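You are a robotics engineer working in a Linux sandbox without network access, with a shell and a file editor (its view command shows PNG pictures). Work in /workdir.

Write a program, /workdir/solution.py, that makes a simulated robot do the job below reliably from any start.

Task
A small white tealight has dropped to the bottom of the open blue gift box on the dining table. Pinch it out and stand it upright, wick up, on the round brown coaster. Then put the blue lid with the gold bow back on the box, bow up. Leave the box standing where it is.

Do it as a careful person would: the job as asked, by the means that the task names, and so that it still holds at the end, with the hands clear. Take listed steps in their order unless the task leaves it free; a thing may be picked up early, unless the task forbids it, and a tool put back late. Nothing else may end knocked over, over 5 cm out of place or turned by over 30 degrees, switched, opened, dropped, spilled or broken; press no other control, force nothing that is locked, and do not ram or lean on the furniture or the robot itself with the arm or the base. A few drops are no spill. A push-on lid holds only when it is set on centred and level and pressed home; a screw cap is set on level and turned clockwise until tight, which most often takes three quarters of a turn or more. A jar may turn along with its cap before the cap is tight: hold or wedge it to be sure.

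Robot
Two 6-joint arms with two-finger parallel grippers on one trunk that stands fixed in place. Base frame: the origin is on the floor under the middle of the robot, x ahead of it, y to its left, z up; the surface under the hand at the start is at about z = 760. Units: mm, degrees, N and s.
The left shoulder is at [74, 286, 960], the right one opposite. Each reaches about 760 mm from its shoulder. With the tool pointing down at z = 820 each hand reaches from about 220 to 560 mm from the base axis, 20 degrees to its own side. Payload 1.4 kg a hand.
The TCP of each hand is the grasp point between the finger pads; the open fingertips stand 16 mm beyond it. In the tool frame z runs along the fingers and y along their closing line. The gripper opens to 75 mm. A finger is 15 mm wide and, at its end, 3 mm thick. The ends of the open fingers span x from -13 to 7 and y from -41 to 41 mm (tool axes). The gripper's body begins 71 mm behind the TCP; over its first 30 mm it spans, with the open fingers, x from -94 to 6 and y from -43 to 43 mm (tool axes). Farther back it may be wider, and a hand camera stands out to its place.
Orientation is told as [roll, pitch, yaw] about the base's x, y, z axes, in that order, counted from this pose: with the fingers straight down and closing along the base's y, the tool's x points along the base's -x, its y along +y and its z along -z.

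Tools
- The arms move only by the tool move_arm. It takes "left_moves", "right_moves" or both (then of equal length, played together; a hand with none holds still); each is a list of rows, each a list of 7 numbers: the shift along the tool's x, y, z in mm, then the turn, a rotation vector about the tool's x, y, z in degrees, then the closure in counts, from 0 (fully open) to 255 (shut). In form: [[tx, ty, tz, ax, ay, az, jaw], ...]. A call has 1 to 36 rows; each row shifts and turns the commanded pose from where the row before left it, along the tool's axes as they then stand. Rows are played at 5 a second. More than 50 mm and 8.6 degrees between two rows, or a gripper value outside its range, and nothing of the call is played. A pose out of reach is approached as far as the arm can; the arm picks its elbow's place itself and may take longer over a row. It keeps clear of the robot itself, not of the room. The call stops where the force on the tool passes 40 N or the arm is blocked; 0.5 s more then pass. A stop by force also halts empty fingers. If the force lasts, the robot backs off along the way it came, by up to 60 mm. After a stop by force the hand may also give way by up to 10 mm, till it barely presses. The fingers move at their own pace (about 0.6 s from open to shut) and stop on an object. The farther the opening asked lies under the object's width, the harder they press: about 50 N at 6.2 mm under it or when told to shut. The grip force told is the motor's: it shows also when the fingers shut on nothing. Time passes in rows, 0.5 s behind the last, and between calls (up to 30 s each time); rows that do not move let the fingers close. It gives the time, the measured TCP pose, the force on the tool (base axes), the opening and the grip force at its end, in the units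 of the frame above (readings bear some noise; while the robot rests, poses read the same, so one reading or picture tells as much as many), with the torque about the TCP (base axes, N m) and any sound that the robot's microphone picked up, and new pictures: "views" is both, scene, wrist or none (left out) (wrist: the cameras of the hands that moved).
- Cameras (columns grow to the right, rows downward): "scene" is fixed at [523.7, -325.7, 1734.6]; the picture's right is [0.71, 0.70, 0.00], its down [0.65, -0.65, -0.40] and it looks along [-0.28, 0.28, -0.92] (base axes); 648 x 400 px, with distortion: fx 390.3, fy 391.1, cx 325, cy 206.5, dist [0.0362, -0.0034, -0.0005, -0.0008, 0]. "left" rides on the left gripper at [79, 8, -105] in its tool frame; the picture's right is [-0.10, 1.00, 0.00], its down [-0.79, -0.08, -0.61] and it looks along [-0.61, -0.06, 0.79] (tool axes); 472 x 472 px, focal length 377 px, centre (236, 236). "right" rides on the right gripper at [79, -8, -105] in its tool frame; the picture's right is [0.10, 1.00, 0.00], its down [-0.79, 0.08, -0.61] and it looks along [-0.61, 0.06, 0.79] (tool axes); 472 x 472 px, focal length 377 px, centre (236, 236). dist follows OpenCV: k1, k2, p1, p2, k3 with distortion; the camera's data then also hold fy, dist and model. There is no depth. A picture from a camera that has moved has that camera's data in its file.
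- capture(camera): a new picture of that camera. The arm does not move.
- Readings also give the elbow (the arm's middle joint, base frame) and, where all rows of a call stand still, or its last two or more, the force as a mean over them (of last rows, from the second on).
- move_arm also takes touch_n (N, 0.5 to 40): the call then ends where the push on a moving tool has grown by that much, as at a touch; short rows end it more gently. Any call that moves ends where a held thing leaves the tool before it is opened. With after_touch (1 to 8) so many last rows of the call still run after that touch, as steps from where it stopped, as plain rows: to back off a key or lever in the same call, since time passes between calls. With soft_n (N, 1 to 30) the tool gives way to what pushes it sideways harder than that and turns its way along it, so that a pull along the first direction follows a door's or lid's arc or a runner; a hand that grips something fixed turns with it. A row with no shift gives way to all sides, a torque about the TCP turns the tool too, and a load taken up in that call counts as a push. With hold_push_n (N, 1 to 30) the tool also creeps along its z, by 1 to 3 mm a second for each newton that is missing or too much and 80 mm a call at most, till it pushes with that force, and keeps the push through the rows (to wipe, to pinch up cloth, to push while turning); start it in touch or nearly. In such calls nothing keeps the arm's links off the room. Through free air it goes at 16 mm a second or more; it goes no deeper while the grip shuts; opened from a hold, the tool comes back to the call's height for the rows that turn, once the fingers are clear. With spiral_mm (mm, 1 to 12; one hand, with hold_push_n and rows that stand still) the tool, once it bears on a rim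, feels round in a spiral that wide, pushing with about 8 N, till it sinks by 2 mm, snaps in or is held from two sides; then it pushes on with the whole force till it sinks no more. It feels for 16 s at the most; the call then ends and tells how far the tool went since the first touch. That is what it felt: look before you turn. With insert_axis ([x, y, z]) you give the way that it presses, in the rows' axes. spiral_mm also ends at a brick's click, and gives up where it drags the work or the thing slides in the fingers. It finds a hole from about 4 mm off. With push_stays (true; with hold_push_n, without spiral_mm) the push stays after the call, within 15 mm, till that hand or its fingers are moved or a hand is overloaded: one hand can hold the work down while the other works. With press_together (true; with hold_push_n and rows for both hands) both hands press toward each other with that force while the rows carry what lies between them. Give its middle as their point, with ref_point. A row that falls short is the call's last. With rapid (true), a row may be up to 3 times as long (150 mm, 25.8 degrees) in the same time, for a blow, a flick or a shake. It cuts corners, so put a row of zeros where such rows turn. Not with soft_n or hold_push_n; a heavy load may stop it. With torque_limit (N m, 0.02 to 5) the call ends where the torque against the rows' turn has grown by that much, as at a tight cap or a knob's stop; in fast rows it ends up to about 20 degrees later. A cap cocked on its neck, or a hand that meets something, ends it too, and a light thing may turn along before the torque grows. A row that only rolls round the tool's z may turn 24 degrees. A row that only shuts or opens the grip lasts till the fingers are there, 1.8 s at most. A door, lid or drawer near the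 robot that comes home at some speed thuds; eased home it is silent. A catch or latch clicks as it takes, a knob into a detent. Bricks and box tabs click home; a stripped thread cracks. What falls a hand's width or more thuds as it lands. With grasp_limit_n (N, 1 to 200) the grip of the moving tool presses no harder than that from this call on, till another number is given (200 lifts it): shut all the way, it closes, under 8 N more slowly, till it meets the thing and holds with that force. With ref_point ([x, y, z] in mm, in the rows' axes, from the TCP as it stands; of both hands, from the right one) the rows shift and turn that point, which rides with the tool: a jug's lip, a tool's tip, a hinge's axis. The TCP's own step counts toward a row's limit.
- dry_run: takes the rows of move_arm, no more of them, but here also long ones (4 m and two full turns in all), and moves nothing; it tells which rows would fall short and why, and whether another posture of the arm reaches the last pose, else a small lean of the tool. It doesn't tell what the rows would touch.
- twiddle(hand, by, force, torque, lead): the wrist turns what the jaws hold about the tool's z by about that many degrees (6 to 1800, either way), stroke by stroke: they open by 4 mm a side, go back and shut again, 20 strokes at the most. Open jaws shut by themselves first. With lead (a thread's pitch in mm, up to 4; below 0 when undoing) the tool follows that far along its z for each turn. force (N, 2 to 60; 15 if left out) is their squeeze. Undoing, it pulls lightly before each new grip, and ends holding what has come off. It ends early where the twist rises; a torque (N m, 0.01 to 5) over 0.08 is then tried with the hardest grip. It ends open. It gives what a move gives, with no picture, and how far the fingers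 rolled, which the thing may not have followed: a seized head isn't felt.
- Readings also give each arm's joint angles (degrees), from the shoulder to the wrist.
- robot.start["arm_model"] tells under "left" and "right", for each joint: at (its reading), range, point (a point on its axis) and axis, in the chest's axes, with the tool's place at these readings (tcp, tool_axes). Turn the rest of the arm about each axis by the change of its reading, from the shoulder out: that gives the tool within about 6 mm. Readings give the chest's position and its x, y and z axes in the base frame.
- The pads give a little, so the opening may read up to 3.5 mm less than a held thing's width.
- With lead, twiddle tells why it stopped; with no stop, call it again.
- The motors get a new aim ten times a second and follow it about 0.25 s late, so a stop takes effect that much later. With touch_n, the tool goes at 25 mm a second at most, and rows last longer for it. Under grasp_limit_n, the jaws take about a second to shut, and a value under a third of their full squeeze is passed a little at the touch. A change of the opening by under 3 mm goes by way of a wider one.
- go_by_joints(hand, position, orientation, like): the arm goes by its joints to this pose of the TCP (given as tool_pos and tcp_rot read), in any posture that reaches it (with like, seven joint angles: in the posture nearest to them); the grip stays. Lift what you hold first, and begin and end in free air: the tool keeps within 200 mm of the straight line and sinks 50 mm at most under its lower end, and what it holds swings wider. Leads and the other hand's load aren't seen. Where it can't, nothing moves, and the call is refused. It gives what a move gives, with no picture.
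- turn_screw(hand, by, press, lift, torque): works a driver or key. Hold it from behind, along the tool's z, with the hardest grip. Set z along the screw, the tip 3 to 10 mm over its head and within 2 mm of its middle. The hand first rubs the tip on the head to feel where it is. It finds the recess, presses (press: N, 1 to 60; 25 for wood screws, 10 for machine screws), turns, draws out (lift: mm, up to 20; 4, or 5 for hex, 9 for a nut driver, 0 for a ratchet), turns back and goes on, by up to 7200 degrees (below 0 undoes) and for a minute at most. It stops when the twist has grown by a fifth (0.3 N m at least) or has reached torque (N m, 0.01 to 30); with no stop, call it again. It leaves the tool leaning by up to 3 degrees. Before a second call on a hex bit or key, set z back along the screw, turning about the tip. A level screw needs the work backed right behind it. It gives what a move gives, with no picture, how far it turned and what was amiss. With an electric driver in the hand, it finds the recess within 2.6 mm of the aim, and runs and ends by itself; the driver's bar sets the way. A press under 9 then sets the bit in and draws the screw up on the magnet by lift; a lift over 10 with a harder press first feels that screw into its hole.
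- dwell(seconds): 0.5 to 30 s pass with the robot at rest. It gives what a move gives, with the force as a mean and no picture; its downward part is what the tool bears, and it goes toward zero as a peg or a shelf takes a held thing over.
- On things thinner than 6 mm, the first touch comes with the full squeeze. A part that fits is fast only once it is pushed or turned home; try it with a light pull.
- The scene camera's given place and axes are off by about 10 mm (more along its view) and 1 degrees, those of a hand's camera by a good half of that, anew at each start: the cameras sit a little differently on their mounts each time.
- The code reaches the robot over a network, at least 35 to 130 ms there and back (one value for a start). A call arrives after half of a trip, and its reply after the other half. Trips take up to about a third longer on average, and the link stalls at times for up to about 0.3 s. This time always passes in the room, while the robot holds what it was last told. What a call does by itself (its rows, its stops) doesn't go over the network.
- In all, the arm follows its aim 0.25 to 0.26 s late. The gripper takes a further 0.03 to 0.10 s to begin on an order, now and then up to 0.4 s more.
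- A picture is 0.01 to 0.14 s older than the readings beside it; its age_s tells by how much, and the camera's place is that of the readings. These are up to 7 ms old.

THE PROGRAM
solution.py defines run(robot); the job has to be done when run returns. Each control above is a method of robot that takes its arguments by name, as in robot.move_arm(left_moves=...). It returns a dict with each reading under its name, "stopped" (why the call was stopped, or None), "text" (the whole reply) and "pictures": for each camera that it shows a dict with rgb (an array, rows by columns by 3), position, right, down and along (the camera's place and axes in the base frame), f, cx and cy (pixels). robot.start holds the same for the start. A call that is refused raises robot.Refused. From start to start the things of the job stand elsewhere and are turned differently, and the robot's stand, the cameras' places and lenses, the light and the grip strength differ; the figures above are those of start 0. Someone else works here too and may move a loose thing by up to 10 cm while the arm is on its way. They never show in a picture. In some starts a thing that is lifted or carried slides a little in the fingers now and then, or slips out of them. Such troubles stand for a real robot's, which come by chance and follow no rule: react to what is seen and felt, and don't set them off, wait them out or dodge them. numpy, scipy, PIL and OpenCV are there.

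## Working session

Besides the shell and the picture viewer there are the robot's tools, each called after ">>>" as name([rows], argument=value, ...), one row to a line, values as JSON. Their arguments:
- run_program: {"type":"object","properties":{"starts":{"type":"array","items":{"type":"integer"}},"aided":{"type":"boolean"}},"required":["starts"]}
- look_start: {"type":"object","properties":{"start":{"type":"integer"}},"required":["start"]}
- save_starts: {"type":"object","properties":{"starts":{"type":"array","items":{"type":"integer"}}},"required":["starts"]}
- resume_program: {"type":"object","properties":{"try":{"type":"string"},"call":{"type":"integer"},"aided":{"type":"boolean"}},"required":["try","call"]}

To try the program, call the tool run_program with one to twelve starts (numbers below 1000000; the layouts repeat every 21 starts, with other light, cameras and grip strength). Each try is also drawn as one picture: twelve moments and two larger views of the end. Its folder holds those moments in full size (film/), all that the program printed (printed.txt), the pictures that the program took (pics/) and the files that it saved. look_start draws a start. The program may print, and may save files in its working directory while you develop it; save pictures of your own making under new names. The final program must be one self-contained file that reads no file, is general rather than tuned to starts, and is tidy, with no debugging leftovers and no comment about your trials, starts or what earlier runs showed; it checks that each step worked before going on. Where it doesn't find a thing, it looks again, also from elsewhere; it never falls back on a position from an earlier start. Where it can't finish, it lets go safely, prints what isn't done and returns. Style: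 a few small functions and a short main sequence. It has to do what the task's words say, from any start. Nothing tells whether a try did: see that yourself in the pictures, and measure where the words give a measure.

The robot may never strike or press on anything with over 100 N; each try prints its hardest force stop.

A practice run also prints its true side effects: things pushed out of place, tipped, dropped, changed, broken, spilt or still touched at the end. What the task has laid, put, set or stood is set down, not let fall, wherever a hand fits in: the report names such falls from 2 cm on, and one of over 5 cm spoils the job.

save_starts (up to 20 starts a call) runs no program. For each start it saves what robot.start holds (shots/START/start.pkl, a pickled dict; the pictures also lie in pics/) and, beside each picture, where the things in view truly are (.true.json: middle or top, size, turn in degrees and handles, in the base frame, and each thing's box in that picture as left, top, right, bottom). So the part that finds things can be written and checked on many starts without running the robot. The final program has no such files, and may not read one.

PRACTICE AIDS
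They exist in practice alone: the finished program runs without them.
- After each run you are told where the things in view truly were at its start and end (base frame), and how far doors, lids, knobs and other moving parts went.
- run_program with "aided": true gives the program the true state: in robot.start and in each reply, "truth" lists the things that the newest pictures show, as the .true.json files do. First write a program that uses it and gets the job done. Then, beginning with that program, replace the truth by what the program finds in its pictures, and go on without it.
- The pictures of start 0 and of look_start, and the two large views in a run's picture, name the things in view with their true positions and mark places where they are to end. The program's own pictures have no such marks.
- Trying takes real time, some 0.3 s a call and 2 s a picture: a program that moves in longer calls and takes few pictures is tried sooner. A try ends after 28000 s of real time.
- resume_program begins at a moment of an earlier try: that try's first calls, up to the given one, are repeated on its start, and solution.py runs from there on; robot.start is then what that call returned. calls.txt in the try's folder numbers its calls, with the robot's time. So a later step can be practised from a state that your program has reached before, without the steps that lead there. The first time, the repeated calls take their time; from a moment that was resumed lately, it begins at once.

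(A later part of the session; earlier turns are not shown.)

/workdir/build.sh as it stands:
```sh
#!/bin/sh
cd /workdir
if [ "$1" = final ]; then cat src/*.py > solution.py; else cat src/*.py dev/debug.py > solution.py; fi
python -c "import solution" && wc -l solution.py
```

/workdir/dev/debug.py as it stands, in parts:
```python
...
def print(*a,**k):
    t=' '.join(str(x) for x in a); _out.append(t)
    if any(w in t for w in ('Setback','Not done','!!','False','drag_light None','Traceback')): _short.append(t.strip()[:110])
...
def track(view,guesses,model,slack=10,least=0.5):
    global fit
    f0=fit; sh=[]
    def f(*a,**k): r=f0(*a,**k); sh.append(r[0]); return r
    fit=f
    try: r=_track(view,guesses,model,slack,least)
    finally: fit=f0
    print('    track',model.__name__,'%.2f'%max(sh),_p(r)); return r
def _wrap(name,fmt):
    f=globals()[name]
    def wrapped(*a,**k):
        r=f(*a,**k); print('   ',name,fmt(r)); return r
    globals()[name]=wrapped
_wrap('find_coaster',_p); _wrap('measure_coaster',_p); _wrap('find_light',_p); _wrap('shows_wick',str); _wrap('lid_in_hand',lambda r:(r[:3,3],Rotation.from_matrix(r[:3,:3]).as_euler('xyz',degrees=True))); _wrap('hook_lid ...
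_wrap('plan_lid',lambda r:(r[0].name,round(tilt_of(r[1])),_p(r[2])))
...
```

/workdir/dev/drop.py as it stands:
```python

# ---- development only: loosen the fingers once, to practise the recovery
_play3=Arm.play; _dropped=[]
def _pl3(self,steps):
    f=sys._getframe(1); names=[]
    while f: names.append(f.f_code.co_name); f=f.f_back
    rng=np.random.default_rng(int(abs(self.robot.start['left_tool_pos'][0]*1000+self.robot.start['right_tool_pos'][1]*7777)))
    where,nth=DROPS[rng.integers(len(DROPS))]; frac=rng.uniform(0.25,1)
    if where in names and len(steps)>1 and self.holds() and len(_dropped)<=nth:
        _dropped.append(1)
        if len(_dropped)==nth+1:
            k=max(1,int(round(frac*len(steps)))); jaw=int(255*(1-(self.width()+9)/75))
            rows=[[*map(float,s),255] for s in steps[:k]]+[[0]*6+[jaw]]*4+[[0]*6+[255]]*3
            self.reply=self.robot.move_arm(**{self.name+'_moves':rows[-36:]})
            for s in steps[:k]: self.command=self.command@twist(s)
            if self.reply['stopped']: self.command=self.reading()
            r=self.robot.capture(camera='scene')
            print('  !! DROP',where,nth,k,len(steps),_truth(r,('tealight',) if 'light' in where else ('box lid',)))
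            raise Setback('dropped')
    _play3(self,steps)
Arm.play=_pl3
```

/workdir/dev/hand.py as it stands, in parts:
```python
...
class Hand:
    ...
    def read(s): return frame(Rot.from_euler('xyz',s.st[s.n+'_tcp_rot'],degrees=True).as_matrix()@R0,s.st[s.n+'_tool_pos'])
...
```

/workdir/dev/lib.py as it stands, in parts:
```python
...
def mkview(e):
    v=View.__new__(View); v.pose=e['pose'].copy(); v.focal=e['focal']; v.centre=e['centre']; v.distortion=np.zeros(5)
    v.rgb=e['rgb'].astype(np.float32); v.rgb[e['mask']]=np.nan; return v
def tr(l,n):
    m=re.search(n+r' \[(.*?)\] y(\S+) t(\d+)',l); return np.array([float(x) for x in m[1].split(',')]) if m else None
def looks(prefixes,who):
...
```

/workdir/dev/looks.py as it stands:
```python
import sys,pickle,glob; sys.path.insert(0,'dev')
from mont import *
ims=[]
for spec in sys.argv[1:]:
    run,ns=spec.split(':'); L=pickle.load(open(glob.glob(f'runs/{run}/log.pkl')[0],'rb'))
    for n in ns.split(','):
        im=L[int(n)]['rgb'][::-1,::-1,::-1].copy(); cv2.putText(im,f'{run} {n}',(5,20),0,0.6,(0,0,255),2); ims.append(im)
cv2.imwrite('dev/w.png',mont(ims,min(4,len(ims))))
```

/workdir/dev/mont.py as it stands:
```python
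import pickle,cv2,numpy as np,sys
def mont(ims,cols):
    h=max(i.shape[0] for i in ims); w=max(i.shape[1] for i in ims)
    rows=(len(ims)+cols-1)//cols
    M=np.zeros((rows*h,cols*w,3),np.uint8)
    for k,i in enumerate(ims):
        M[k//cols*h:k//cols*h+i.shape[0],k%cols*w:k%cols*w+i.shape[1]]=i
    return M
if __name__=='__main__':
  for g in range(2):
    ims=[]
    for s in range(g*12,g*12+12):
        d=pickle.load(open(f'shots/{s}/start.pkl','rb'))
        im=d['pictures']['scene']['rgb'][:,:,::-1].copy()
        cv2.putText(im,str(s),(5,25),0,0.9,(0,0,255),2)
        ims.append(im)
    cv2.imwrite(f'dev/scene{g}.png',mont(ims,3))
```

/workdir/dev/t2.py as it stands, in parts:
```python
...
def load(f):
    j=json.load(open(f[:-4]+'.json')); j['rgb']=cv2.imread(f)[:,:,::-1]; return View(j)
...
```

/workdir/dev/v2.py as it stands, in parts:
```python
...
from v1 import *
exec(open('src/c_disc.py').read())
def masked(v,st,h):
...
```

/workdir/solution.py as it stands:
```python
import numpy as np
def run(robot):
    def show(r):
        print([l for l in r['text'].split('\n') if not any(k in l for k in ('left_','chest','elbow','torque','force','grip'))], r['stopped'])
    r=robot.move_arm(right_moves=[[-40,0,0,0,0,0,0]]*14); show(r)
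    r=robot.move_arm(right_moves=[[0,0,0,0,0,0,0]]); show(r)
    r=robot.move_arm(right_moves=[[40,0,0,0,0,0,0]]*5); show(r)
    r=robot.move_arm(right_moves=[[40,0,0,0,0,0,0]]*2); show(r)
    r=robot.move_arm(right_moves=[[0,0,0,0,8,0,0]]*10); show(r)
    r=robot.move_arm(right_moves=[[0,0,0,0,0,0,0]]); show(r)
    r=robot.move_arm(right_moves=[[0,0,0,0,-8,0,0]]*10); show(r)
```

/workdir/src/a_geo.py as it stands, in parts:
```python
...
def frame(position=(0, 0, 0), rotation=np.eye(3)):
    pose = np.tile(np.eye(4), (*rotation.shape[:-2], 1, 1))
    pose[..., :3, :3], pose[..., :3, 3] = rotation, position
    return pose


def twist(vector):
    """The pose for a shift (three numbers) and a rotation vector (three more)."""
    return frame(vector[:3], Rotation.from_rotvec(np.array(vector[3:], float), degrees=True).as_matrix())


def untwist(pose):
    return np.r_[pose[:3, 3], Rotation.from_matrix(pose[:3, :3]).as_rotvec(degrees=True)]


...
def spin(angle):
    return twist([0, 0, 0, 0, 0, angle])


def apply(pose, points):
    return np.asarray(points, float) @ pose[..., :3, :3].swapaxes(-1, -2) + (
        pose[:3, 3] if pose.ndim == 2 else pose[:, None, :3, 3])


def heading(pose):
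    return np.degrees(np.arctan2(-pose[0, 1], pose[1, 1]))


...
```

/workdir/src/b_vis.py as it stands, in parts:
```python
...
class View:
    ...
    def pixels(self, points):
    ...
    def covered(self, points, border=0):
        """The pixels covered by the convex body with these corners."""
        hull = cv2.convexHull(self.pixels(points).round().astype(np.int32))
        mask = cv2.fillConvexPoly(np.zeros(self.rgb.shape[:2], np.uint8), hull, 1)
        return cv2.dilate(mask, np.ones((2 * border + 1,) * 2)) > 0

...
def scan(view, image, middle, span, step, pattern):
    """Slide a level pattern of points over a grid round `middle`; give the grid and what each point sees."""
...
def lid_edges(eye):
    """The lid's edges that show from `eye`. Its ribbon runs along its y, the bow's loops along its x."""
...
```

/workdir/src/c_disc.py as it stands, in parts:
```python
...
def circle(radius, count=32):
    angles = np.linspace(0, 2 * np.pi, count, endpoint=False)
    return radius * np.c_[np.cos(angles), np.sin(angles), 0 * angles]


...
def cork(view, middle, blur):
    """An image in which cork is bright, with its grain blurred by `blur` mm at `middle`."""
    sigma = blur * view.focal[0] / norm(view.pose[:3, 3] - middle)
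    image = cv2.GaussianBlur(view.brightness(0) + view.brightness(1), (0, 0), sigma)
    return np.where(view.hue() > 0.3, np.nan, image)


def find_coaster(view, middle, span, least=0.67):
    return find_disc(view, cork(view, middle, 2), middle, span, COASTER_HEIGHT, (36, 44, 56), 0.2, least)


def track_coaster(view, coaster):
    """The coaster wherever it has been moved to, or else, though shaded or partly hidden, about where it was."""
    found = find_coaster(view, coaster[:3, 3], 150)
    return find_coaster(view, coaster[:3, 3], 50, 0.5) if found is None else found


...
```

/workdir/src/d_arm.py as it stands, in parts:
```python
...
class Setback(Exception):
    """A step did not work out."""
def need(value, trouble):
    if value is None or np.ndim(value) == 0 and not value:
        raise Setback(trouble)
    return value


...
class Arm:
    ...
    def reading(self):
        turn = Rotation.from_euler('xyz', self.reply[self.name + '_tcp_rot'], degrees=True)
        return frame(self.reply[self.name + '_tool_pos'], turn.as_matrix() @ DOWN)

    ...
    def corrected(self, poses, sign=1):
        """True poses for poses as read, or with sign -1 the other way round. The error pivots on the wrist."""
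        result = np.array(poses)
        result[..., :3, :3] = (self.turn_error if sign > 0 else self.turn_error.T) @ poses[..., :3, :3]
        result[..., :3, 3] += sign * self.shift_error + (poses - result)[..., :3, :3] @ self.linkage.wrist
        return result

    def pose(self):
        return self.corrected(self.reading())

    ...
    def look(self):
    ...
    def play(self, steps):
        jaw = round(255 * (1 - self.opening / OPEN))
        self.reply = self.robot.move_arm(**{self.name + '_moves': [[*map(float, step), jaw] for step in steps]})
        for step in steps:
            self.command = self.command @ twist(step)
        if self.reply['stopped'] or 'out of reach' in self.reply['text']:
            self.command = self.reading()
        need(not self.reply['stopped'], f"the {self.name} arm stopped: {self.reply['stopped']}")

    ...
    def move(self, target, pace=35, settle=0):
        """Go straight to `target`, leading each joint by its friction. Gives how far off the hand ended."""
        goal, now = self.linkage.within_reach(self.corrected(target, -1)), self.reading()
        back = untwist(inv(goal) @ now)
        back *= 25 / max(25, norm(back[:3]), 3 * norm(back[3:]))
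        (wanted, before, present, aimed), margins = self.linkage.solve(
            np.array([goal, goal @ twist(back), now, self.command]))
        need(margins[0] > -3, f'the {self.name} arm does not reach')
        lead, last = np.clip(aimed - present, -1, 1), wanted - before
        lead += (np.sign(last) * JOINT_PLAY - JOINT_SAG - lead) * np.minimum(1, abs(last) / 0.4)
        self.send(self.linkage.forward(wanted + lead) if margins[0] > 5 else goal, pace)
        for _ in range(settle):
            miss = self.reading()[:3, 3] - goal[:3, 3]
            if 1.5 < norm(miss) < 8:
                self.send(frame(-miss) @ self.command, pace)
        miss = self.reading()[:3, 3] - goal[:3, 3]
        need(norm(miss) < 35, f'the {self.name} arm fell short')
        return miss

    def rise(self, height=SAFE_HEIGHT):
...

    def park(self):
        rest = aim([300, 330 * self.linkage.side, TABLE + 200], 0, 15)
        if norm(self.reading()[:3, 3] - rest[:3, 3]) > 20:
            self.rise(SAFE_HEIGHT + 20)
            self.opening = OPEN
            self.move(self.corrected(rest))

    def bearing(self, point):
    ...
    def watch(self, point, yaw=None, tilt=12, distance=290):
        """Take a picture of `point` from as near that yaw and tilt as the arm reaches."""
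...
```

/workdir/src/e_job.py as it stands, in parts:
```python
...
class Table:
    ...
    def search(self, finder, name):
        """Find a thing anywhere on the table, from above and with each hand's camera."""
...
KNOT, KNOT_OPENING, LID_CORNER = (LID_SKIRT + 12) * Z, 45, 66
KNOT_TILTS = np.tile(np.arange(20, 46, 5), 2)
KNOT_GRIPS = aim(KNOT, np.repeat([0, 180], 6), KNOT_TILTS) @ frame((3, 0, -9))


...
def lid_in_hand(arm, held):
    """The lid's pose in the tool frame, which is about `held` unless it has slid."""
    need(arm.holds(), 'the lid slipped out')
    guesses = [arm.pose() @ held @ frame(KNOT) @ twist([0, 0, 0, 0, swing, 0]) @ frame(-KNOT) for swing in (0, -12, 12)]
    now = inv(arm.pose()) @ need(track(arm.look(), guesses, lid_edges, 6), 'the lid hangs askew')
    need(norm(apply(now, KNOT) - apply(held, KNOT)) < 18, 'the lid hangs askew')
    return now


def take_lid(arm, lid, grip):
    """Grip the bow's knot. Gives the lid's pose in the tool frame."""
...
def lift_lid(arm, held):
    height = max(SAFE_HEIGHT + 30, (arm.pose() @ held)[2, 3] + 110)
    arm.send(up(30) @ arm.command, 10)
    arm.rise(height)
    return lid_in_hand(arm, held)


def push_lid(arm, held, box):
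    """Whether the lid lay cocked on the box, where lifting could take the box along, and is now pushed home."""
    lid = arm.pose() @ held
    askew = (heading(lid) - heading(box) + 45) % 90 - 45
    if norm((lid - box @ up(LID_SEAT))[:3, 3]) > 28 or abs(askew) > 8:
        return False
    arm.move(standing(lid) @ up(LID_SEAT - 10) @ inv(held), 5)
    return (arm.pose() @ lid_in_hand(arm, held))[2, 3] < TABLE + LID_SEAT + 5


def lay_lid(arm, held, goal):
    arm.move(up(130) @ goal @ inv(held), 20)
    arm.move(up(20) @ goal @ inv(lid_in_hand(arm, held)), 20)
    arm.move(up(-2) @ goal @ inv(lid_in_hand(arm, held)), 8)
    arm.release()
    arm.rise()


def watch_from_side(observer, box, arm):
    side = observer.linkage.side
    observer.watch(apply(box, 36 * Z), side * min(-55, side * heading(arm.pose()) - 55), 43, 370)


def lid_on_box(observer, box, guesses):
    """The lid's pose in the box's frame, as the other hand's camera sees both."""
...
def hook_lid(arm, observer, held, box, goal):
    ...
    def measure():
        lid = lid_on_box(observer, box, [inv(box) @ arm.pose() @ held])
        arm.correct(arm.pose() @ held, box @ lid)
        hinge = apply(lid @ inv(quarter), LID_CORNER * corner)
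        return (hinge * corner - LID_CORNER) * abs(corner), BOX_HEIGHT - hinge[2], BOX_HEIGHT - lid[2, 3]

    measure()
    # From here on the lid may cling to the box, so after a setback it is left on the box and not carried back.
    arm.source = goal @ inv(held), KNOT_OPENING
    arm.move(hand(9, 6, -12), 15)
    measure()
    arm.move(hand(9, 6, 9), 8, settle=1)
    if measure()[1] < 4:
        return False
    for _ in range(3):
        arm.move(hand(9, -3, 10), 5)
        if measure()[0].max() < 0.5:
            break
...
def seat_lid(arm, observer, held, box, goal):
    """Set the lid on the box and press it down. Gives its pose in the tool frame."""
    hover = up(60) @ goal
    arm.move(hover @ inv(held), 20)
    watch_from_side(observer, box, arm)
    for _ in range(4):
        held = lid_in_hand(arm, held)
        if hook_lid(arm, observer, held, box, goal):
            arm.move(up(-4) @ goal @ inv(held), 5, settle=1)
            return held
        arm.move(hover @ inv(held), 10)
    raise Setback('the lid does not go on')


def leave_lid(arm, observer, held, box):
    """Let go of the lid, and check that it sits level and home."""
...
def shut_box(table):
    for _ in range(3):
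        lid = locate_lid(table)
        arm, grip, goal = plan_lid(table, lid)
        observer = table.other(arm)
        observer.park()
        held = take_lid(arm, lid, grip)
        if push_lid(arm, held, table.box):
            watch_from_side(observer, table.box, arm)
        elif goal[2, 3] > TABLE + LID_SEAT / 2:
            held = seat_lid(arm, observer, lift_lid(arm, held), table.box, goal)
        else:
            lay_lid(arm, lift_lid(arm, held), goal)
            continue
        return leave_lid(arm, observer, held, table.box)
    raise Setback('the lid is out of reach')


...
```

```bash
cd /workdir; cat dev/lib.py; cat dev/c4.py; cat dev/summ.py; grep -h 'move . park' runs/02[2-7]*/dbg.txt | sed 's/.*miss \[//; s/\].*//' | python -c "
import sys,numpy as np
m=np.array([[float(x) for x in l.split()] for l in sys.stdin]); n=np.linalg.norm(m,axis=1); print(len(n),np.percentile(n,[50,90,99,100]))"; grep -n -B8 -A6 'coaster has gone' runs/029_start90/dbg.txt | cut -c1-250;  grep -n -B8 -A3 'askew' runs/029_start91/dbg.txt | cut -c1-250
```

```text
import sys,pickle,glob,re
src=''.join(open(f'/workdir/src/{n}.py').read() for n in ('a_geo','b_vis','c_disc','d_arm','e_job')); exec(src)
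np.set_printoptions(precision=1,suppress=True,linewidth=200)
def mkview(e):
    v=View.__new__(View); v.pose=e['pose'].copy(); v.focal=e['focal']; v.centre=e['centre']; v.distortion=np.zeros(5)
    v.rgb=e['rgb'].astype(np.float32); v.rgb[e['mask']]=np.nan; return v
def tr(l,n):
    m=re.search(n+r' \[(.*?)\] y(\S+) t(\d+)',l); return np.array([float(x) for x in m[1].split(',')]) if m else None
def looks(prefixes,who):
    for pre in prefixes:
        for d in sorted(glob.glob(f'/workdir/runs/{pre}_*')):
            try: L=open(d+'/dbg.txt').read().split('\n')
            except OSError: continue
            idx=[(i,int(l.split()[1])) for i,l in enumerate(L) if l.startswith('  look') and l.split()[3].startswith(who)]
            if idx:
                LOG=pickle.load(open(d+'/log.pkl','rb'))
                for i,n in idx: yield d.split('/')[-1],n,LOG[n],L,i
exec(open('dev/lib.py').read())
out=[]
for name,n,e,L,i in looks(['011','014','015','021','022','023','028'],'place_light<stand_light'):
    lt,ct=tr(L[i],'light'),tr(L[i],'aster')
    if lt is None or ct is None or lt[2]<790: continue
    prev=[re.search(r'find_coaster \[(.*?)\]',l) for l in L[:i]]; prev=[m for m in prev if m][-1]
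    c0=frame([float(x) for x in prev[1].split()])
    mid=apply(e['tool'],(-2,0,12)); row=[]
    for mask in (0,1):
        v=mkview(e)
        if mask: v.rgb[v.covered(mid+np.vstack([circle(LIGHT_RADIUS+3)+h*Z for h in (-13,10)]))]=np.nan
        c=track_coaster(v,c0)
        if c is None: row+= [np.nan]*4; continue
        m=measure_coaster(v,c)
        row+=[*((c[:2,3]-mid[:2])-(ct-lt)[:2]),*((m[:2,3]-mid[:2])-(ct-lt)[:2])]
    row+=[*((c0[:2,3]-mid[:2])-(ct-lt)[:2])]
    out.append(row)
    if not np.abs(row).max()<9: print(name,n,np.array(row))
out=np.array(out); print(len(out)); print(np.nanmean(out,0)); print(np.nanstd(out,0)); print(np.nanmax(abs(out),0), np.isnan(out).sum(0))
import sys,glob,re,numpy as np
np.set_printoptions(precision=0,suppress=True,linewidth=200)
for d in sorted(glob.glob(f'runs/{sys.argv[1]}*'),key=lambda d:(d[5:8],int(d.split('start')[-1]))):
    L=open(d+'/dbg.txt').read().split('\n')
    held=[re.findall(r'-?\d+\.?\d*',l) for l in L if 'lid_in_hand (' in l]
    held=' '.join('(%.0f %.0f p%.0f)'%(float(h[0]),float(h[2]),abs(float(h[4]))) for h in held)
    tl=[re.search(r'light \[.*?, .*?, (.*?)\] y\S+ t(\d+)',l) for l in L if l.startswith('  look') and 'place_light<stand_light<' in l]
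    tl=[m.groups() for m in tl if m]
    grips=[l.split()[-1] for l in L if l.startswith('  grip') and ' 0 ->' in l]
    n=sum('measure<hook_lid' in l for l in L)
    mz=[l.split('miss')[1].split(']')[0].split()[-1] for l in L if l.startswith('  move') and 'place_light<stand_light<' in l]
    print(d[5:],'grips',*grips,'|',held,'| hooks',n,'|',tl,mz)
314 [2.37170801 4.19916371 5.89587436 8.52760224]
31-  move r watch<place_light<stand_light t=33 [ 468.6 -351.6  903.2] y-10 t25 m97 miss [ 0.7  0.7 -2.2] w 36.5
32-  look 4 r watch<place_light<stand_light mount 0.98 light [479.0, -345.0, 890.0] y-101.0 t0 | x lid [404.0, 117.0, 786.0] y60.0 t0 | t box [520.0, -143.0, 808.0] y-90.0 t0 | aster [561.0, -358.0, 763.0] y25.0 t0
33-    find_coaster [ 538.5 -362.   760. ] y-0.0 s0.0
34-  move r travel<place_light<stand_light t=34 [ 531.8 -360.8  910. ] y-10 t25 m64 miss [-2.3  1.   0.6] w 36.5
35-  move r travel<place_light<stand_light t=35 [ 531.8 -360.8  837.1] y-10 t25 m90 miss [ 0.2 -0.1  0.7] w 36.5
36-  look 5 r place_light<stand_light<attempt mount 0.98 light [542.0, -354.0, 827.0] y-101.0 t1 | x lid [404.0, 117.0, 786.0] y60.0 t0 | t box [520.0, -143.0, 808.0] y-90.0 t0 | aster [561.0, -358.0, 763.0] y25.0 t0
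37-    find_coaster None
38-    find_coaster None
39:Setback: the coaster has gone
40-  grip r 0 -> 36.5
41-  move r retreat<clear<attempt t=41 [ 512.2 -150.3  924.3] y1 t25 m49 miss [ 1.  -0.   1.9] w 36.5
42-  move r retreat<clear<attempt t=44 [ 512.2 -150.3  784.3] y1 t25 m93 miss [-0.4  1.8  2.8] w 36.5
43-  grip r 48 -> 48.3
44-  move r park<retreat<clear t=49 [ 290.6 -336.8  954.2] y0 t17 m54 miss [0.2 0.4 2.1] w 75.1
45-    track box_edges 0.87 [ 511.  -153.1  768.1] y1.0 s0.6
73-    correct l [ 0.   0.  -0.8 -0.1 -0.1  0. ] => [-5.7  0.8  1.2] [-0.2 -0.8 -0. ]
74-  move l take_lid<shut_box<attempt t=66 [321.  374.4 808.6] y39 t25 m63 miss [-0.3  0.2 -0.3] w 44.5
75-  look 12 l take_lid<shut_box<attempt mount 1.00 light [407.0, -119.0, 774.0] y-140.0 t0 | x lid [329.0, 377.0, 786.0] y39.0 t0 | t box [470.0, 151.0, 808.0] y-90.0 t0 | aster [404.0, -117.0, 763.0] y112.0 t0
76-    track lid_edges 0.66 [325.9 378.5 759.8] y39.3 s0.2
77-  grip l 0 -> 15.3
78-    push_lid no
79-  look 13 l lid_in_hand<lift_lid<shut_box mount 1.00 light [407.0, -119.0, 774.0] y-140.0 t0 | x lid [324.0, 376.0, 903.0] y39.0 t2 | t box [470.0, 151.0, 808.0] y-90.0 t0 | aster [404.0, -117.0, 763.0] y112.0 t0
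80-    track lid_edges 0.37 None
81:Setback: the lid hangs askew
82-  grip l 0 -> 15.0
83-  move l retreat<clear<attempt t=75 [320.7 374.7 808.3] y40 t25 m63 miss [ 1.1  0.3 14. ] w 15.0
84-  grip l 45 -> 44.9
```

```bash
cd /workdir; cat > dev/c5.py <<'E'
exec(open('dev/lib.py').read())
out=[]
for name,n,e,L,i in looks(['011','014','015','021','022','023','028','029'],'place_light<stand_light'):
    lt,ct=tr(L[i],'light'),tr(L[i],'aster')
    if lt is None or ct is None or lt[2]<790: continue
    prev=[re.search(r'find_coaster \[(.*?)\]',l) for l in L[:i]]; prev=[m for m in prev if m][-1]
    c0=frame([float(x) for x in prev[1].split()])
    mid=apply(e['tool'],(-2,0,12)); row=[]
    v=mkview(e); v.rgb[v.covered(mid+np.vstack([circle(LIGHT_RADIUS+3)+h*Z for h in (-13,10)]))]=np.nan
    def score(middle,span):
        image=cork(v,middle,2); step=1 if span<70 else 2.5
        pattern=np.array([circle(r) for r in (36,44,56)])
        spots,(core,rim,beyond)=scan(v,image,middle+6*Z,span,step,pattern)
        falls=np.clip((rim-beyond-abs(core-rim))/0.2,-1,1)
        sc=np.nansum(falls,0)/np.maximum(np.isfinite(falls).sum(0),0.7*len(falls))
        return sc.max(),spots[sc.argmax()]
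    def share(c):
        o=circle(1,48); rim=np.c_[COASTER_RADIUS*o+COASTER_HEIGHT*Z,np.cross(Z,o),o,np.zeros(len(o))]
        return fit(v,c,lambda eye:rim,120*cork(v,c[:3,3],1.3),(10,1),(10,6,4,3))
    s,p=score(c0[:3,3],50); s2,p2=score(c0[:3,3],15)
    sh,m=share(c0)
    wrong=[share(frame(60*w)@c0)[0] for w in (X,Y,-X,-Y)]
    row=[s,s2,sh,max(wrong),*((m[:2,3]-mid[:2])-(ct-lt)[:2]),*((p[:2]-mid[:2])-(ct-lt)[:2])]
    out.append(row)
    if s<0.7 or sh<0.35: print(name,n,np.round(row,2).tolist())
out=np.array(out); np.set_printoptions(precision=2); print(len(out)); print(np.percentile(out,[0,5,50,95,100],axis=0))
E
python dev/c5.py
cat > dev/h5.py <<'E'
exec(open('dev/lib.py').read())
for name,n,e,L,i in looks(['029'],'lid_in_hand<lift_lid'):
    if name!='029_start91' or n!=13: continue
    LOG=pickle.load(open('runs/'+name+'/log.pkl','rb'))
    lid=frame([325.9,378.5,759.8])@spin(39.3); held=inv(LOG[12]['tool'])@lid
    v=mkview(e)
    print(untwist(held))
    for d in [(0,0,0,0,0,0),(0,0,-7,0,0,0),(0,0,7,0,0,0),(0,0,0,5,0,0),(0,0,0,-5,0,0),(0,0,0,0,0,6),(0,0,0,0,0,-6),(0,0,0,0,6,0),(0,0,0,0,-6,0),(0,0,0,0,12,0),(0,0,0,0,-12,0)]:
        g=e['tool']@held@frame(KNOT)@twist(d)@frame(-KNOT)
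        r=[fit(v,frame(6*w)@g,lid_edges) for w in (0*X,X,-X,Y,-Y)]
        s,p=max(r,key=lambda r:r[0])
        print(d,np.round([x[0] for x in r],2).tolist(),untwist(inv(e['tool']@held@frame(KNOT))@p@frame(KNOT)))
    im=e['rgb'].copy()
    best=track(v,[e['tool']@held@frame(KNOT)@twist(d)@frame(-KNOT) for d in np.r_[np.eye(6)*6,-np.eye(6)*6]],lid_edges,6,0.1)
    for q in v.pixels(apply(best,lid_edges((inv(best)@v.pose)[:3,3])[:,:3])): cv2.circle(im,tuple(q.round().astype(int)),1,(255,0,0),-1)
    cv2.imwrite('dev/w.png',cv2.resize(im,None,fx=2,fy=2)[...,::-1])
E
python dev/h5.py
```

```text
014_start42 5 [0.75, 0.75, 0.3, 0.09, 0.32, 0.45, -2.56, 3.09]
015_start52 5 [0.64, 0.64, 0.3, 0.03, 1.14, -0.84, 4.42, -0.66]
015_start56 5 [0.67, 0.67, 0.39, 0.03, 0.03, -1.1, -1.02, 2.62]
021_start11 5 [0.7, 0.7, 0.33, 0.03, 4.18, -3.62, 2.1, -2.97]
028_start84 10 [0.87, 0.87, 0.3, 0.05, 5.53, -0.31, -3.72, 5.49]
028_start87 5 [0.59, 0.59, 0.57, 0.03, 1.41, -0.13, 3.82, -1.19]
028_start90 5 [0.67, 0.67, 0.57, 0.06, 0.03, 1.26, -5.06, -0.43]
029_start87 5 [0.58, 0.58, 0.54, 0.06, 1.23, -0.99, -9.73, -0.47]
029_start90 5 [0.44, 0.44, 0.15, 0.03, -15.3, 7.46, -19.22, 2.13]
029_start90 11 [0.63, 0.63, 0.48, 0.03, 3.02, 2.19, 0.23, 1.11]
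76
[[  0.44   0.44   0.15   0.   -15.3   -5.07 -19.22 -10.2 ]
 [  0.64   0.64   0.32   0.    -2.64  -3.77  -8.7   -6.63]
 [  0.8    0.8    0.63   0.03   0.92  -0.7   -0.06  -1.17]
 [  0.96   0.96   0.92   0.09   3.66   1.85   5.5    2.69]
 [  1.     1.     1.     0.09   5.53   7.46  10.63   5.49]]
[  14.5   -0.5   46.7    0.4 -155.2   -0.3]
(0, 0, 0, 0, 0, 0) [0.22, 0.19, 0.17, 0.2, 0.2] [ 6.  -4.  -4.6 -2.1 -1.5 -1.4]
(0, 0, -7, 0, 0, 0) [0.83, 0.22, 0.83, 0.25, 0.83] [ -1.2   0.6 -14.9   0.    0.4  -0.1]
(0, 0, 7, 0, 0, 0) [0.02, 0.07, 0.05, 0.05, 0.19] [ -2.6 -10.2   4.1  -1.6  -1.7  -1.5]
(0, 0, 0, 5, 0, 0) [0.19, 0.19, 0.83, 0.17, 0.22] [ -1.2   0.6 -14.9   0.    0.4  -0.1]
(0, 0, 0, -5, 0, 0) [0.24, 0.22, 0.63, 0.19, 0.29] [-8.8 -4.5 -8.6  1.   2.5  1.3]
(0, 0, 0, 0, 0, 6) [0.15, 0.2, 0.15, 0.1, 0.19] [18.8 -6.  -7.1  1.4  2.6  1.3]
(0, 0, 0, 0, 0, -6) [0.07, 0.09, 0.61, 0.19, 0.15] [ -2.7   1.7 -13.7  -0.1   0.7  -0.2]
(0, 0, 0, 0, 6, 0) [0.37, 0.37, 0.83, 0.36, 0.37] [ -1.2   0.6 -14.9   0.    0.4  -0.1]
(0, 0, 0, 0, -6, 0) [0.17, 0.19, 0.1, 0.17, 0.19] [ 8.1 -3.4 -6.2 -1.6 -2.  -1.7]
(0, 0, 0, 0, 12, 0) [0.37, 0.2, 0.34, 0.33, 0.37] [ 5.  -7.5 -5.9  2.2  9.5  5.6]
(0, 0, 0, 0, -12, 0) [0.06, 0.07, 0.18, 0.09, 0.14] [ 19.5  -0.5 -10.9  -1.5  -5.7  -4.2]
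```

View /workdir/dev/w.png

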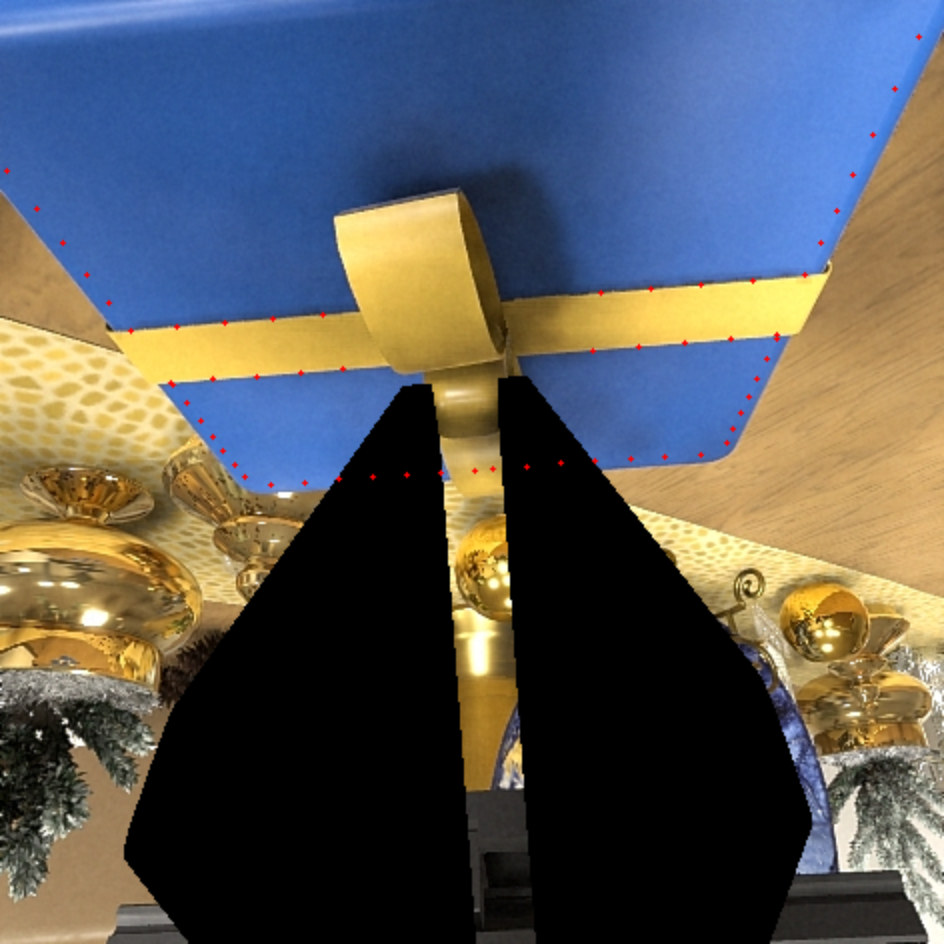

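```bash
cd /workdir; cat > dev/h6.py <<'E'
exec(open('dev/lib.py').read())
rows=[]
for d in sorted(glob.glob('runs/0[12]*')):
    try: L=open(d+'/dbg.txt').read().split('\n')
    except OSError: continue
    ks=[]
    for l in L:
        if 'lid_in_hand (' in l:
            h=[float(x) for x in re.findall(r'-?\d+\.?\d*',l)]
            if len(h)!=6: continue
            T=frame(h[:3],Rotation.from_euler('xyz',h[3:],degrees=True).as_matrix()); ks.append(apply(T,KNOT))
    if ks:
        rows+=ks
        if max(norm(k-[-3,0,9]) for k in ks)>6: print(d,np.array(ks).tolist().__repr__()[:0],*ks,[l for l in L if 'Setback' in l or 'DROP' in l])
print(np.percentile(rows,[0,5,50,95,100],axis=0))
E
python dev/h6.py; python dev/looks.py 029_start90:4,5
```

```text
runs/014_start50  [ 3.3 -1.   8.8] [ 2.  -0.   9.2] [3.1 0.6 7.6] []
runs/015_start57  [ 1.2 -1.1 14.2] [ 0.7  0.1 15. ] []
runs/015_start58  [4.  1.1 7.3] [ 4.7 -1.4  6.4] []
runs/018_start1  [ 4.9  0.1 14.4] [ 6.1 -0.8 13.9] ['  !! DROP place_light 0 1 1 light [510.0, -166.0, 772.0] y-90.0 t0', 'Setback: dropped', 'Setback: the lid hangs askew']
runs/018_start3  [-1.7 -0.3  7. ] [-1.8 -0.   7.7] [-1.5 -0.   7.7] [ 4.7  0.  15. ] [ 5.4  0.1 15.5] ['  !! DROP place_light 0 1 1 light [519.0, -107.0, 772.0] y-90.0 t0', 'Setback: dropped', 'Setback: the tealight was not caught', 'Setback: the tealight was not caught']
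runs/018_start6  [ 3.6  1.1 16. ] [ 2.8  0.2 15.6] ['  !! DROP place_light 0 1 1 light [529.0, -131.0, 772.0] y-91.0 t0', 'Setback: dropped', 'Setback: the tealight was not caught', 'Setback: the tealight was not caught', 'Setback: the tealight was not caught', 'Setback: the tealight was not caught']
runs/023_start66  [ 1.2  0.2 16.3] [ 0.6 -0.2 16.3] [ 0.9  0.6 16.6] [-2.3  1.9  7.3] [-2.1 -0.1  7.6] ['  !! DROP lift_lid 1 4 5 x lid [442.0, 146.0, 786.0] y-25.0 t0', 'Setback: dropped', 'Setback: the lid slipped out']
runs/029_start94  [-0.8  0.7  7.8] [-2.6  0.3  8.1] [-4.   0.7  8.2] [-3.7  0.8  8.4] [-9.1  0.  11.1] [-8.9 -0.3 10.6] [-9.  -0.4 11.1] [-7.4  0.  10.6] ['  !! DROP hook_lid 1 3 3 x lid [505.0, 176.0, 881.0] y-7.0 t14', 'Setback: dropped', 'Setback: the lid is not where it was', 'Setback: the box does not stand on the table', 'Setback: the box does not stand on the table']
[[-9.1 -1.4  5. ]
 [-4.6 -0.8  6.9]
 [-2.5  0.   8.1]
 [ 1.2  0.9 13.9]
 [ 6.1  1.9 16.6]]
```

```bash
cd /workdir; cat > dev/c6.py <<'E'
exec(open('dev/lib.py').read())
out=[]
for name,n,e,L,i in looks(['011','014','015','021','022','023','028','029'],'place_light<stand_light'):
    lt,ct=tr(L[i],'light'),tr(L[i],'aster')
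    if lt is None or ct is None or lt[2]<790: continue
    prev=[re.search(r'find_coaster \[(.*?)\]',l) for l in L[:i]]; prev=[m for m in prev if m][-1]
    c0=frame([float(x) for x in prev[1].split()])
    mid=apply(e['tool'],(-2,0,12)); row=[]
    v=mkview(e); v.rgb[v.covered(mid+np.vstack([circle(LIGHT_RADIUS+3)+h*Z for h in (-13,10)]))]=np.nan
    o=circle(1,48); rim=np.c_[COASTER_RADIUS*o+COASTER_HEIGHT*Z,np.cross(Z,o),o,np.zeros(len(o))]
    img=120*cork(v,c0[:3,3],1.3)
    def share(c):
        return max((fit(v,frame(10*w)@c,lambda eye:rim,img,(10,1),(10,6,4,3)) for w in (0*X,X,-X,Y,-Y)),key=lambda r:r[0])
    sh,m=share(c0)
    wrong=[share(frame(60*w)@c0)[0] for w in (X,Y,-X,-Y)]
    row=[sh,max(wrong),*((m[:2,3]-mid[:2])-(ct-lt)[:2]),(m[2,3]+3-mid[2])-(ct-lt)[2],*((c0[:2,3]-mid[:2])-(ct-lt)[:2])]
    out.append(row)
    if sh<0.4: print(name,n,np.round(row,2).tolist())
    if name=='029_start90' and n==5:
        im=e['rgb'].copy()
        for q in v.pixels(apply(m,rim[:,:3])): cv2.circle(im,tuple(q.round().astype(int)),1,(255,0,0),-1)
        for q in v.pixels(apply(c0,rim[:,:3])): cv2.circle(im,tuple(q.round().astype(int)),1,(0,255,0),-1)
        g=np.nan_to_num((img-np.nanmin(img))/(np.nanmax(img)-np.nanmin(img))*255).astype(np.uint8)
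        cv2.imwrite('dev/w.png',np.hstack([im[...,::-1],np.dstack([g]*3)]))
out=np.array(out); np.set_printoptions(precision=2); print(len(out)); print(np.percentile(out,[0,5,50,95,100],axis=0))
E
python dev/c6.py
```

```text
015_start52 5 [0.3, 0.0, 1.14, -0.84, -6.8, 1.42, -4.66]
015_start63 5 [0.39, 0.09, 1.42, 0.92, -6.83, -3.46, 1.47]
021_start11 5 [0.39, 0.06, 1.32, -2.13, -5.84, 6.1, -7.97]
028_start84 10 [0.3, 0.1, 5.53, -0.31, -8.55, 4.28, -5.51]
029_start90 5 [0.24, 0.03, -13.15, 6.37, -5.17, -19.22, 4.13]
029_start92 9 [0.39, 0.03, 0.35, -2.72, -8.58, 4.98, -0.3]
76
[[  0.24   0.   -13.15  -5.07 -10.81 -19.22 -12.2 ]
 [  0.39   0.03  -2.64  -3.71  -8.67  -8.64  -8.25]
 [  0.64   0.03   1.1   -0.61  -6.71  -0.67  -2.76]
 [  0.93   0.09   3.16   1.92  -3.9    5.41   4.19]
 [  1.     0.12   5.53   6.37  -0.78  12.79   7.91]]
```

View /workdir/dev/w.png

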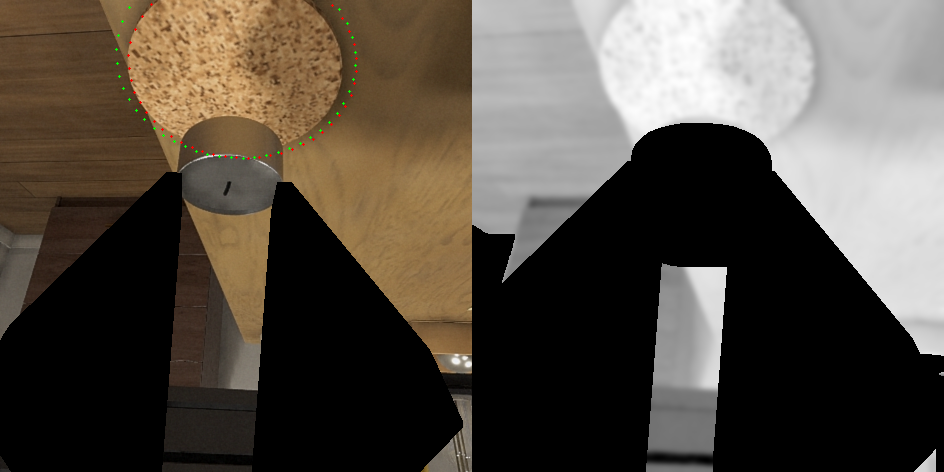

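```bash
cd /workdir; python - <<'E'
import re
def sub(path,a,b):
    s=open(path).read(); assert s.count(a)==1,(path,a,s.count(a)); open(path,'w').write(s.replace(a,b))
sub('src/c_disc.py','''    found = find_coaster(view, coaster[:3, 3], 150)
    return find_coaster(view, coaster[:3, 3], 50, 0.5) if found is None else found
''','''    for height, span, least in ((0, 150, 0.67), (0, 50, 0.55), (-12, 50, 0.55), (12, 50, 0.55), (0, 50, 0.45)):
        found = find_coaster(view, apply(coaster, height * Z), span, least)
        if found is not None:
            return found
    return None
''')
sub('src/d_arm.py','''        if self.reply['stopped'] or 'out of reach' in self.reply['text']:
''','''        if self.reply['stopped'] or np.any(steps) and 'out of reach' in self.reply['text']:
''')
sub('src/d_arm.py','''        need(norm(miss) < 35, f'the {self.name} arm fell short')
        return miss
''','''        if norm(miss) > 35:
            self.command = self.reading()
            raise Setback(f'the {self.name} arm fell short')
        return miss
''')
sub('src/d_arm.py','''    def park(self):
''','''    def park(self):
        """Go out of the way. A miss there, in free air, means that the record of the command has gone astray."""
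''')
sub('src/d_arm.py','''            self.move(self.corrected(rest))
''','''            if norm(self.move(self.corrected(rest))) > 10:
                self.command = self.reading()
''')
s=open('src/e_job.py').read()
a=s.index('def push_lid'); b=s.index('def lay_lid'); s=s[:a]+s[b:]; open('src/e_job.py','w').write(s)
sub('src/e_job.py','''    arm.source = goal @ inv(held), KNOT_OPENING
''','''    arm.source = up(BOX_HEIGHT - LID_SEAT) @ goal @ inv(held), KNOT_OPENING
''')
sub('src/e_job.py','''        held = take_lid(arm, lid, grip)
        if push_lid(arm, held, table.box):
            watch_from_side(observer, table.box, arm)
        elif goal[2, 3] > TABLE + LID_SEAT / 2:
            held = seat_lid(arm, observer, lift_lid(arm, held), table.box, goal)
        else:
            lay_lid(arm, lift_lid(arm, held), goal)
            continue
        return leave_lid(arm, observer, held, table.box)
''','''        held = lift_lid(arm, take_lid(arm, lid, grip))
        if goal[2, 3] > TABLE + LID_SEAT / 2:
            held = seat_lid(arm, observer, held, table.box, goal)
            return leave_lid(arm, observer, held, table.box)
        lay_lid(arm, held, goal)
''')
sub('src/e_job.py','''def watch_from_side(observer, box, arm):
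    side = observer.linkage.side
    observer.watch(apply(box, 36 * Z), side * min(-55, side * heading(arm.pose()) - 55), 43, 370)


''','')
sub('src/e_job.py','''    hover = up(60) @ goal
    arm.move(hover @ inv(held), 20)
    watch_from_side(observer, box, arm)
''','''    hover, side = up(60) @ goal, observer.linkage.side
    arm.move(hover @ inv(held), 20)
    observer.watch(apply(box, 36 * Z), side * min(-55, side * heading(arm.pose()) - 55), 43, 370)
''')
sub('src/e_job.py','''    guesses = [arm.pose() @ held @ frame(KNOT) @ twist([0, 0, 0, 0, swing, 0]) @ frame(-KNOT) for swing in (0, -12, 12)]
    now = inv(arm.pose()) @ need(track(arm.look(), guesses, lid_edges, 6), 'the lid hangs askew')
    need(norm(apply(now, KNOT) - apply(held, KNOT)) < 18, 'the lid hangs askew')
''','''    guesses = [arm.pose() @ held @ frame(KNOT) @ twist([0, 0, -slide, 0, swing, 0]) @ frame(-KNOT)
               for slide, swing in product((0, 8), (0, -12, 12))]
    now = inv(arm.pose()) @ need(track(arm.look(), guesses, lid_edges, 6), 'the lid hangs askew')
    need(norm(apply(now, KNOT) - KNOT_IN_HAND) < 13, 'the lid is sliding out')
''')
sub('src/e_job.py','''KNOT_TILTS = np.tile(np.arange(20, 46, 5), 2)
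KNOT_GRIPS = aim(KNOT, np.repeat([0, 180], 6), KNOT_TILTS) @ frame((3, 0, -9))
''','''KNOT_IN_HAND, KNOT_TILTS = np.array([-3, 0, 9]), np.tile(np.arange(20, 46, 5), 2)
KNOT_GRIPS = aim(KNOT, np.repeat([0, 180], 6), KNOT_TILTS) @ frame(-KNOT_IN_HAND)
''')
sub('dev/debug.py',""" _wrap('push_lid',lambda r:'YES !!' if r else 'no');""","")
E
./build.sh; sed -i "s/'023','028'\]/'023','028','029']/" dev/c4.py; python dev/c4.py
```

```text
1119 solution.py
014_start51 11 [-9.1  1.  -0.4  1.6 -7.1  2.  -0.5  1.6 -6.6  6. ]
015_start57 10 [ 5.8 -7.3  3.1 -3.6  5.  -6.6  3.1 -3.6  1.1 -9.1]
021_start12 5 [-11.3  -1.8  -4.2  -0.7  -8.8  -1.8  -4.2  -0.7  -8.8  -6.8]
021_start15 11 [  6.1  -7.2   2.6  -2.6   5.8  -5.4   2.5  -2.6   4.1 -12.2]
022_start15 5 [  6.9  -7.9   3.5  -3.1   6.9  -7.9   3.5  -3.1   6.6 -11.6]
023_start64 23 [-6.4  1.3  2.9  0.  -9.3  0.4  2.9  0.  -5.1 -3.7]
028_start86 5 [ 0.9 -7.4  0.4 -5.4  2.6 -9.4  0.4 -5.4  0.1 -5.2]
028_start90 5 [-15.3   1.1 -16.5   1.7  -5.2   0.6  -5.4  -0.4  -4.1   3.6]
029_start83 8 [ -3.5   1.4  -1.9   2.5  -3.5   1.4  -1.9   2.5  12.8 -11.5]
029_start87 5 [-9.7 -1.2 -8.7 -0.7 -8.8 -0.5  1.2 -1.   0.3  2.5]
029_start90 5 [ -6.7  -1.1  -6.3   2.1  -9.8   0.3  -6.3   2.1 -19.2   4.1]
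76
[-2.7 -1.2  0.4 -0.8 -0.9 -1.4  0.6 -0.8 -1.  -2.4]
[4.6 2.7 2.8 1.9 4.  2.9 1.9 1.9 4.7 4.3]
[15.3  7.9 16.5  5.4  9.8  9.4  6.3  5.4 19.2 12.2] [0 0 0 0 0 0 0 0 0 0]
```

```bash
cd /workdir; ./build.sh; (echo "DROPS=[('hook_lid',2),('hook_lid',1),('hook_lid',0)]"; cat dev/drop.py) >> solution.py
```

```text
1119 solution.py
```

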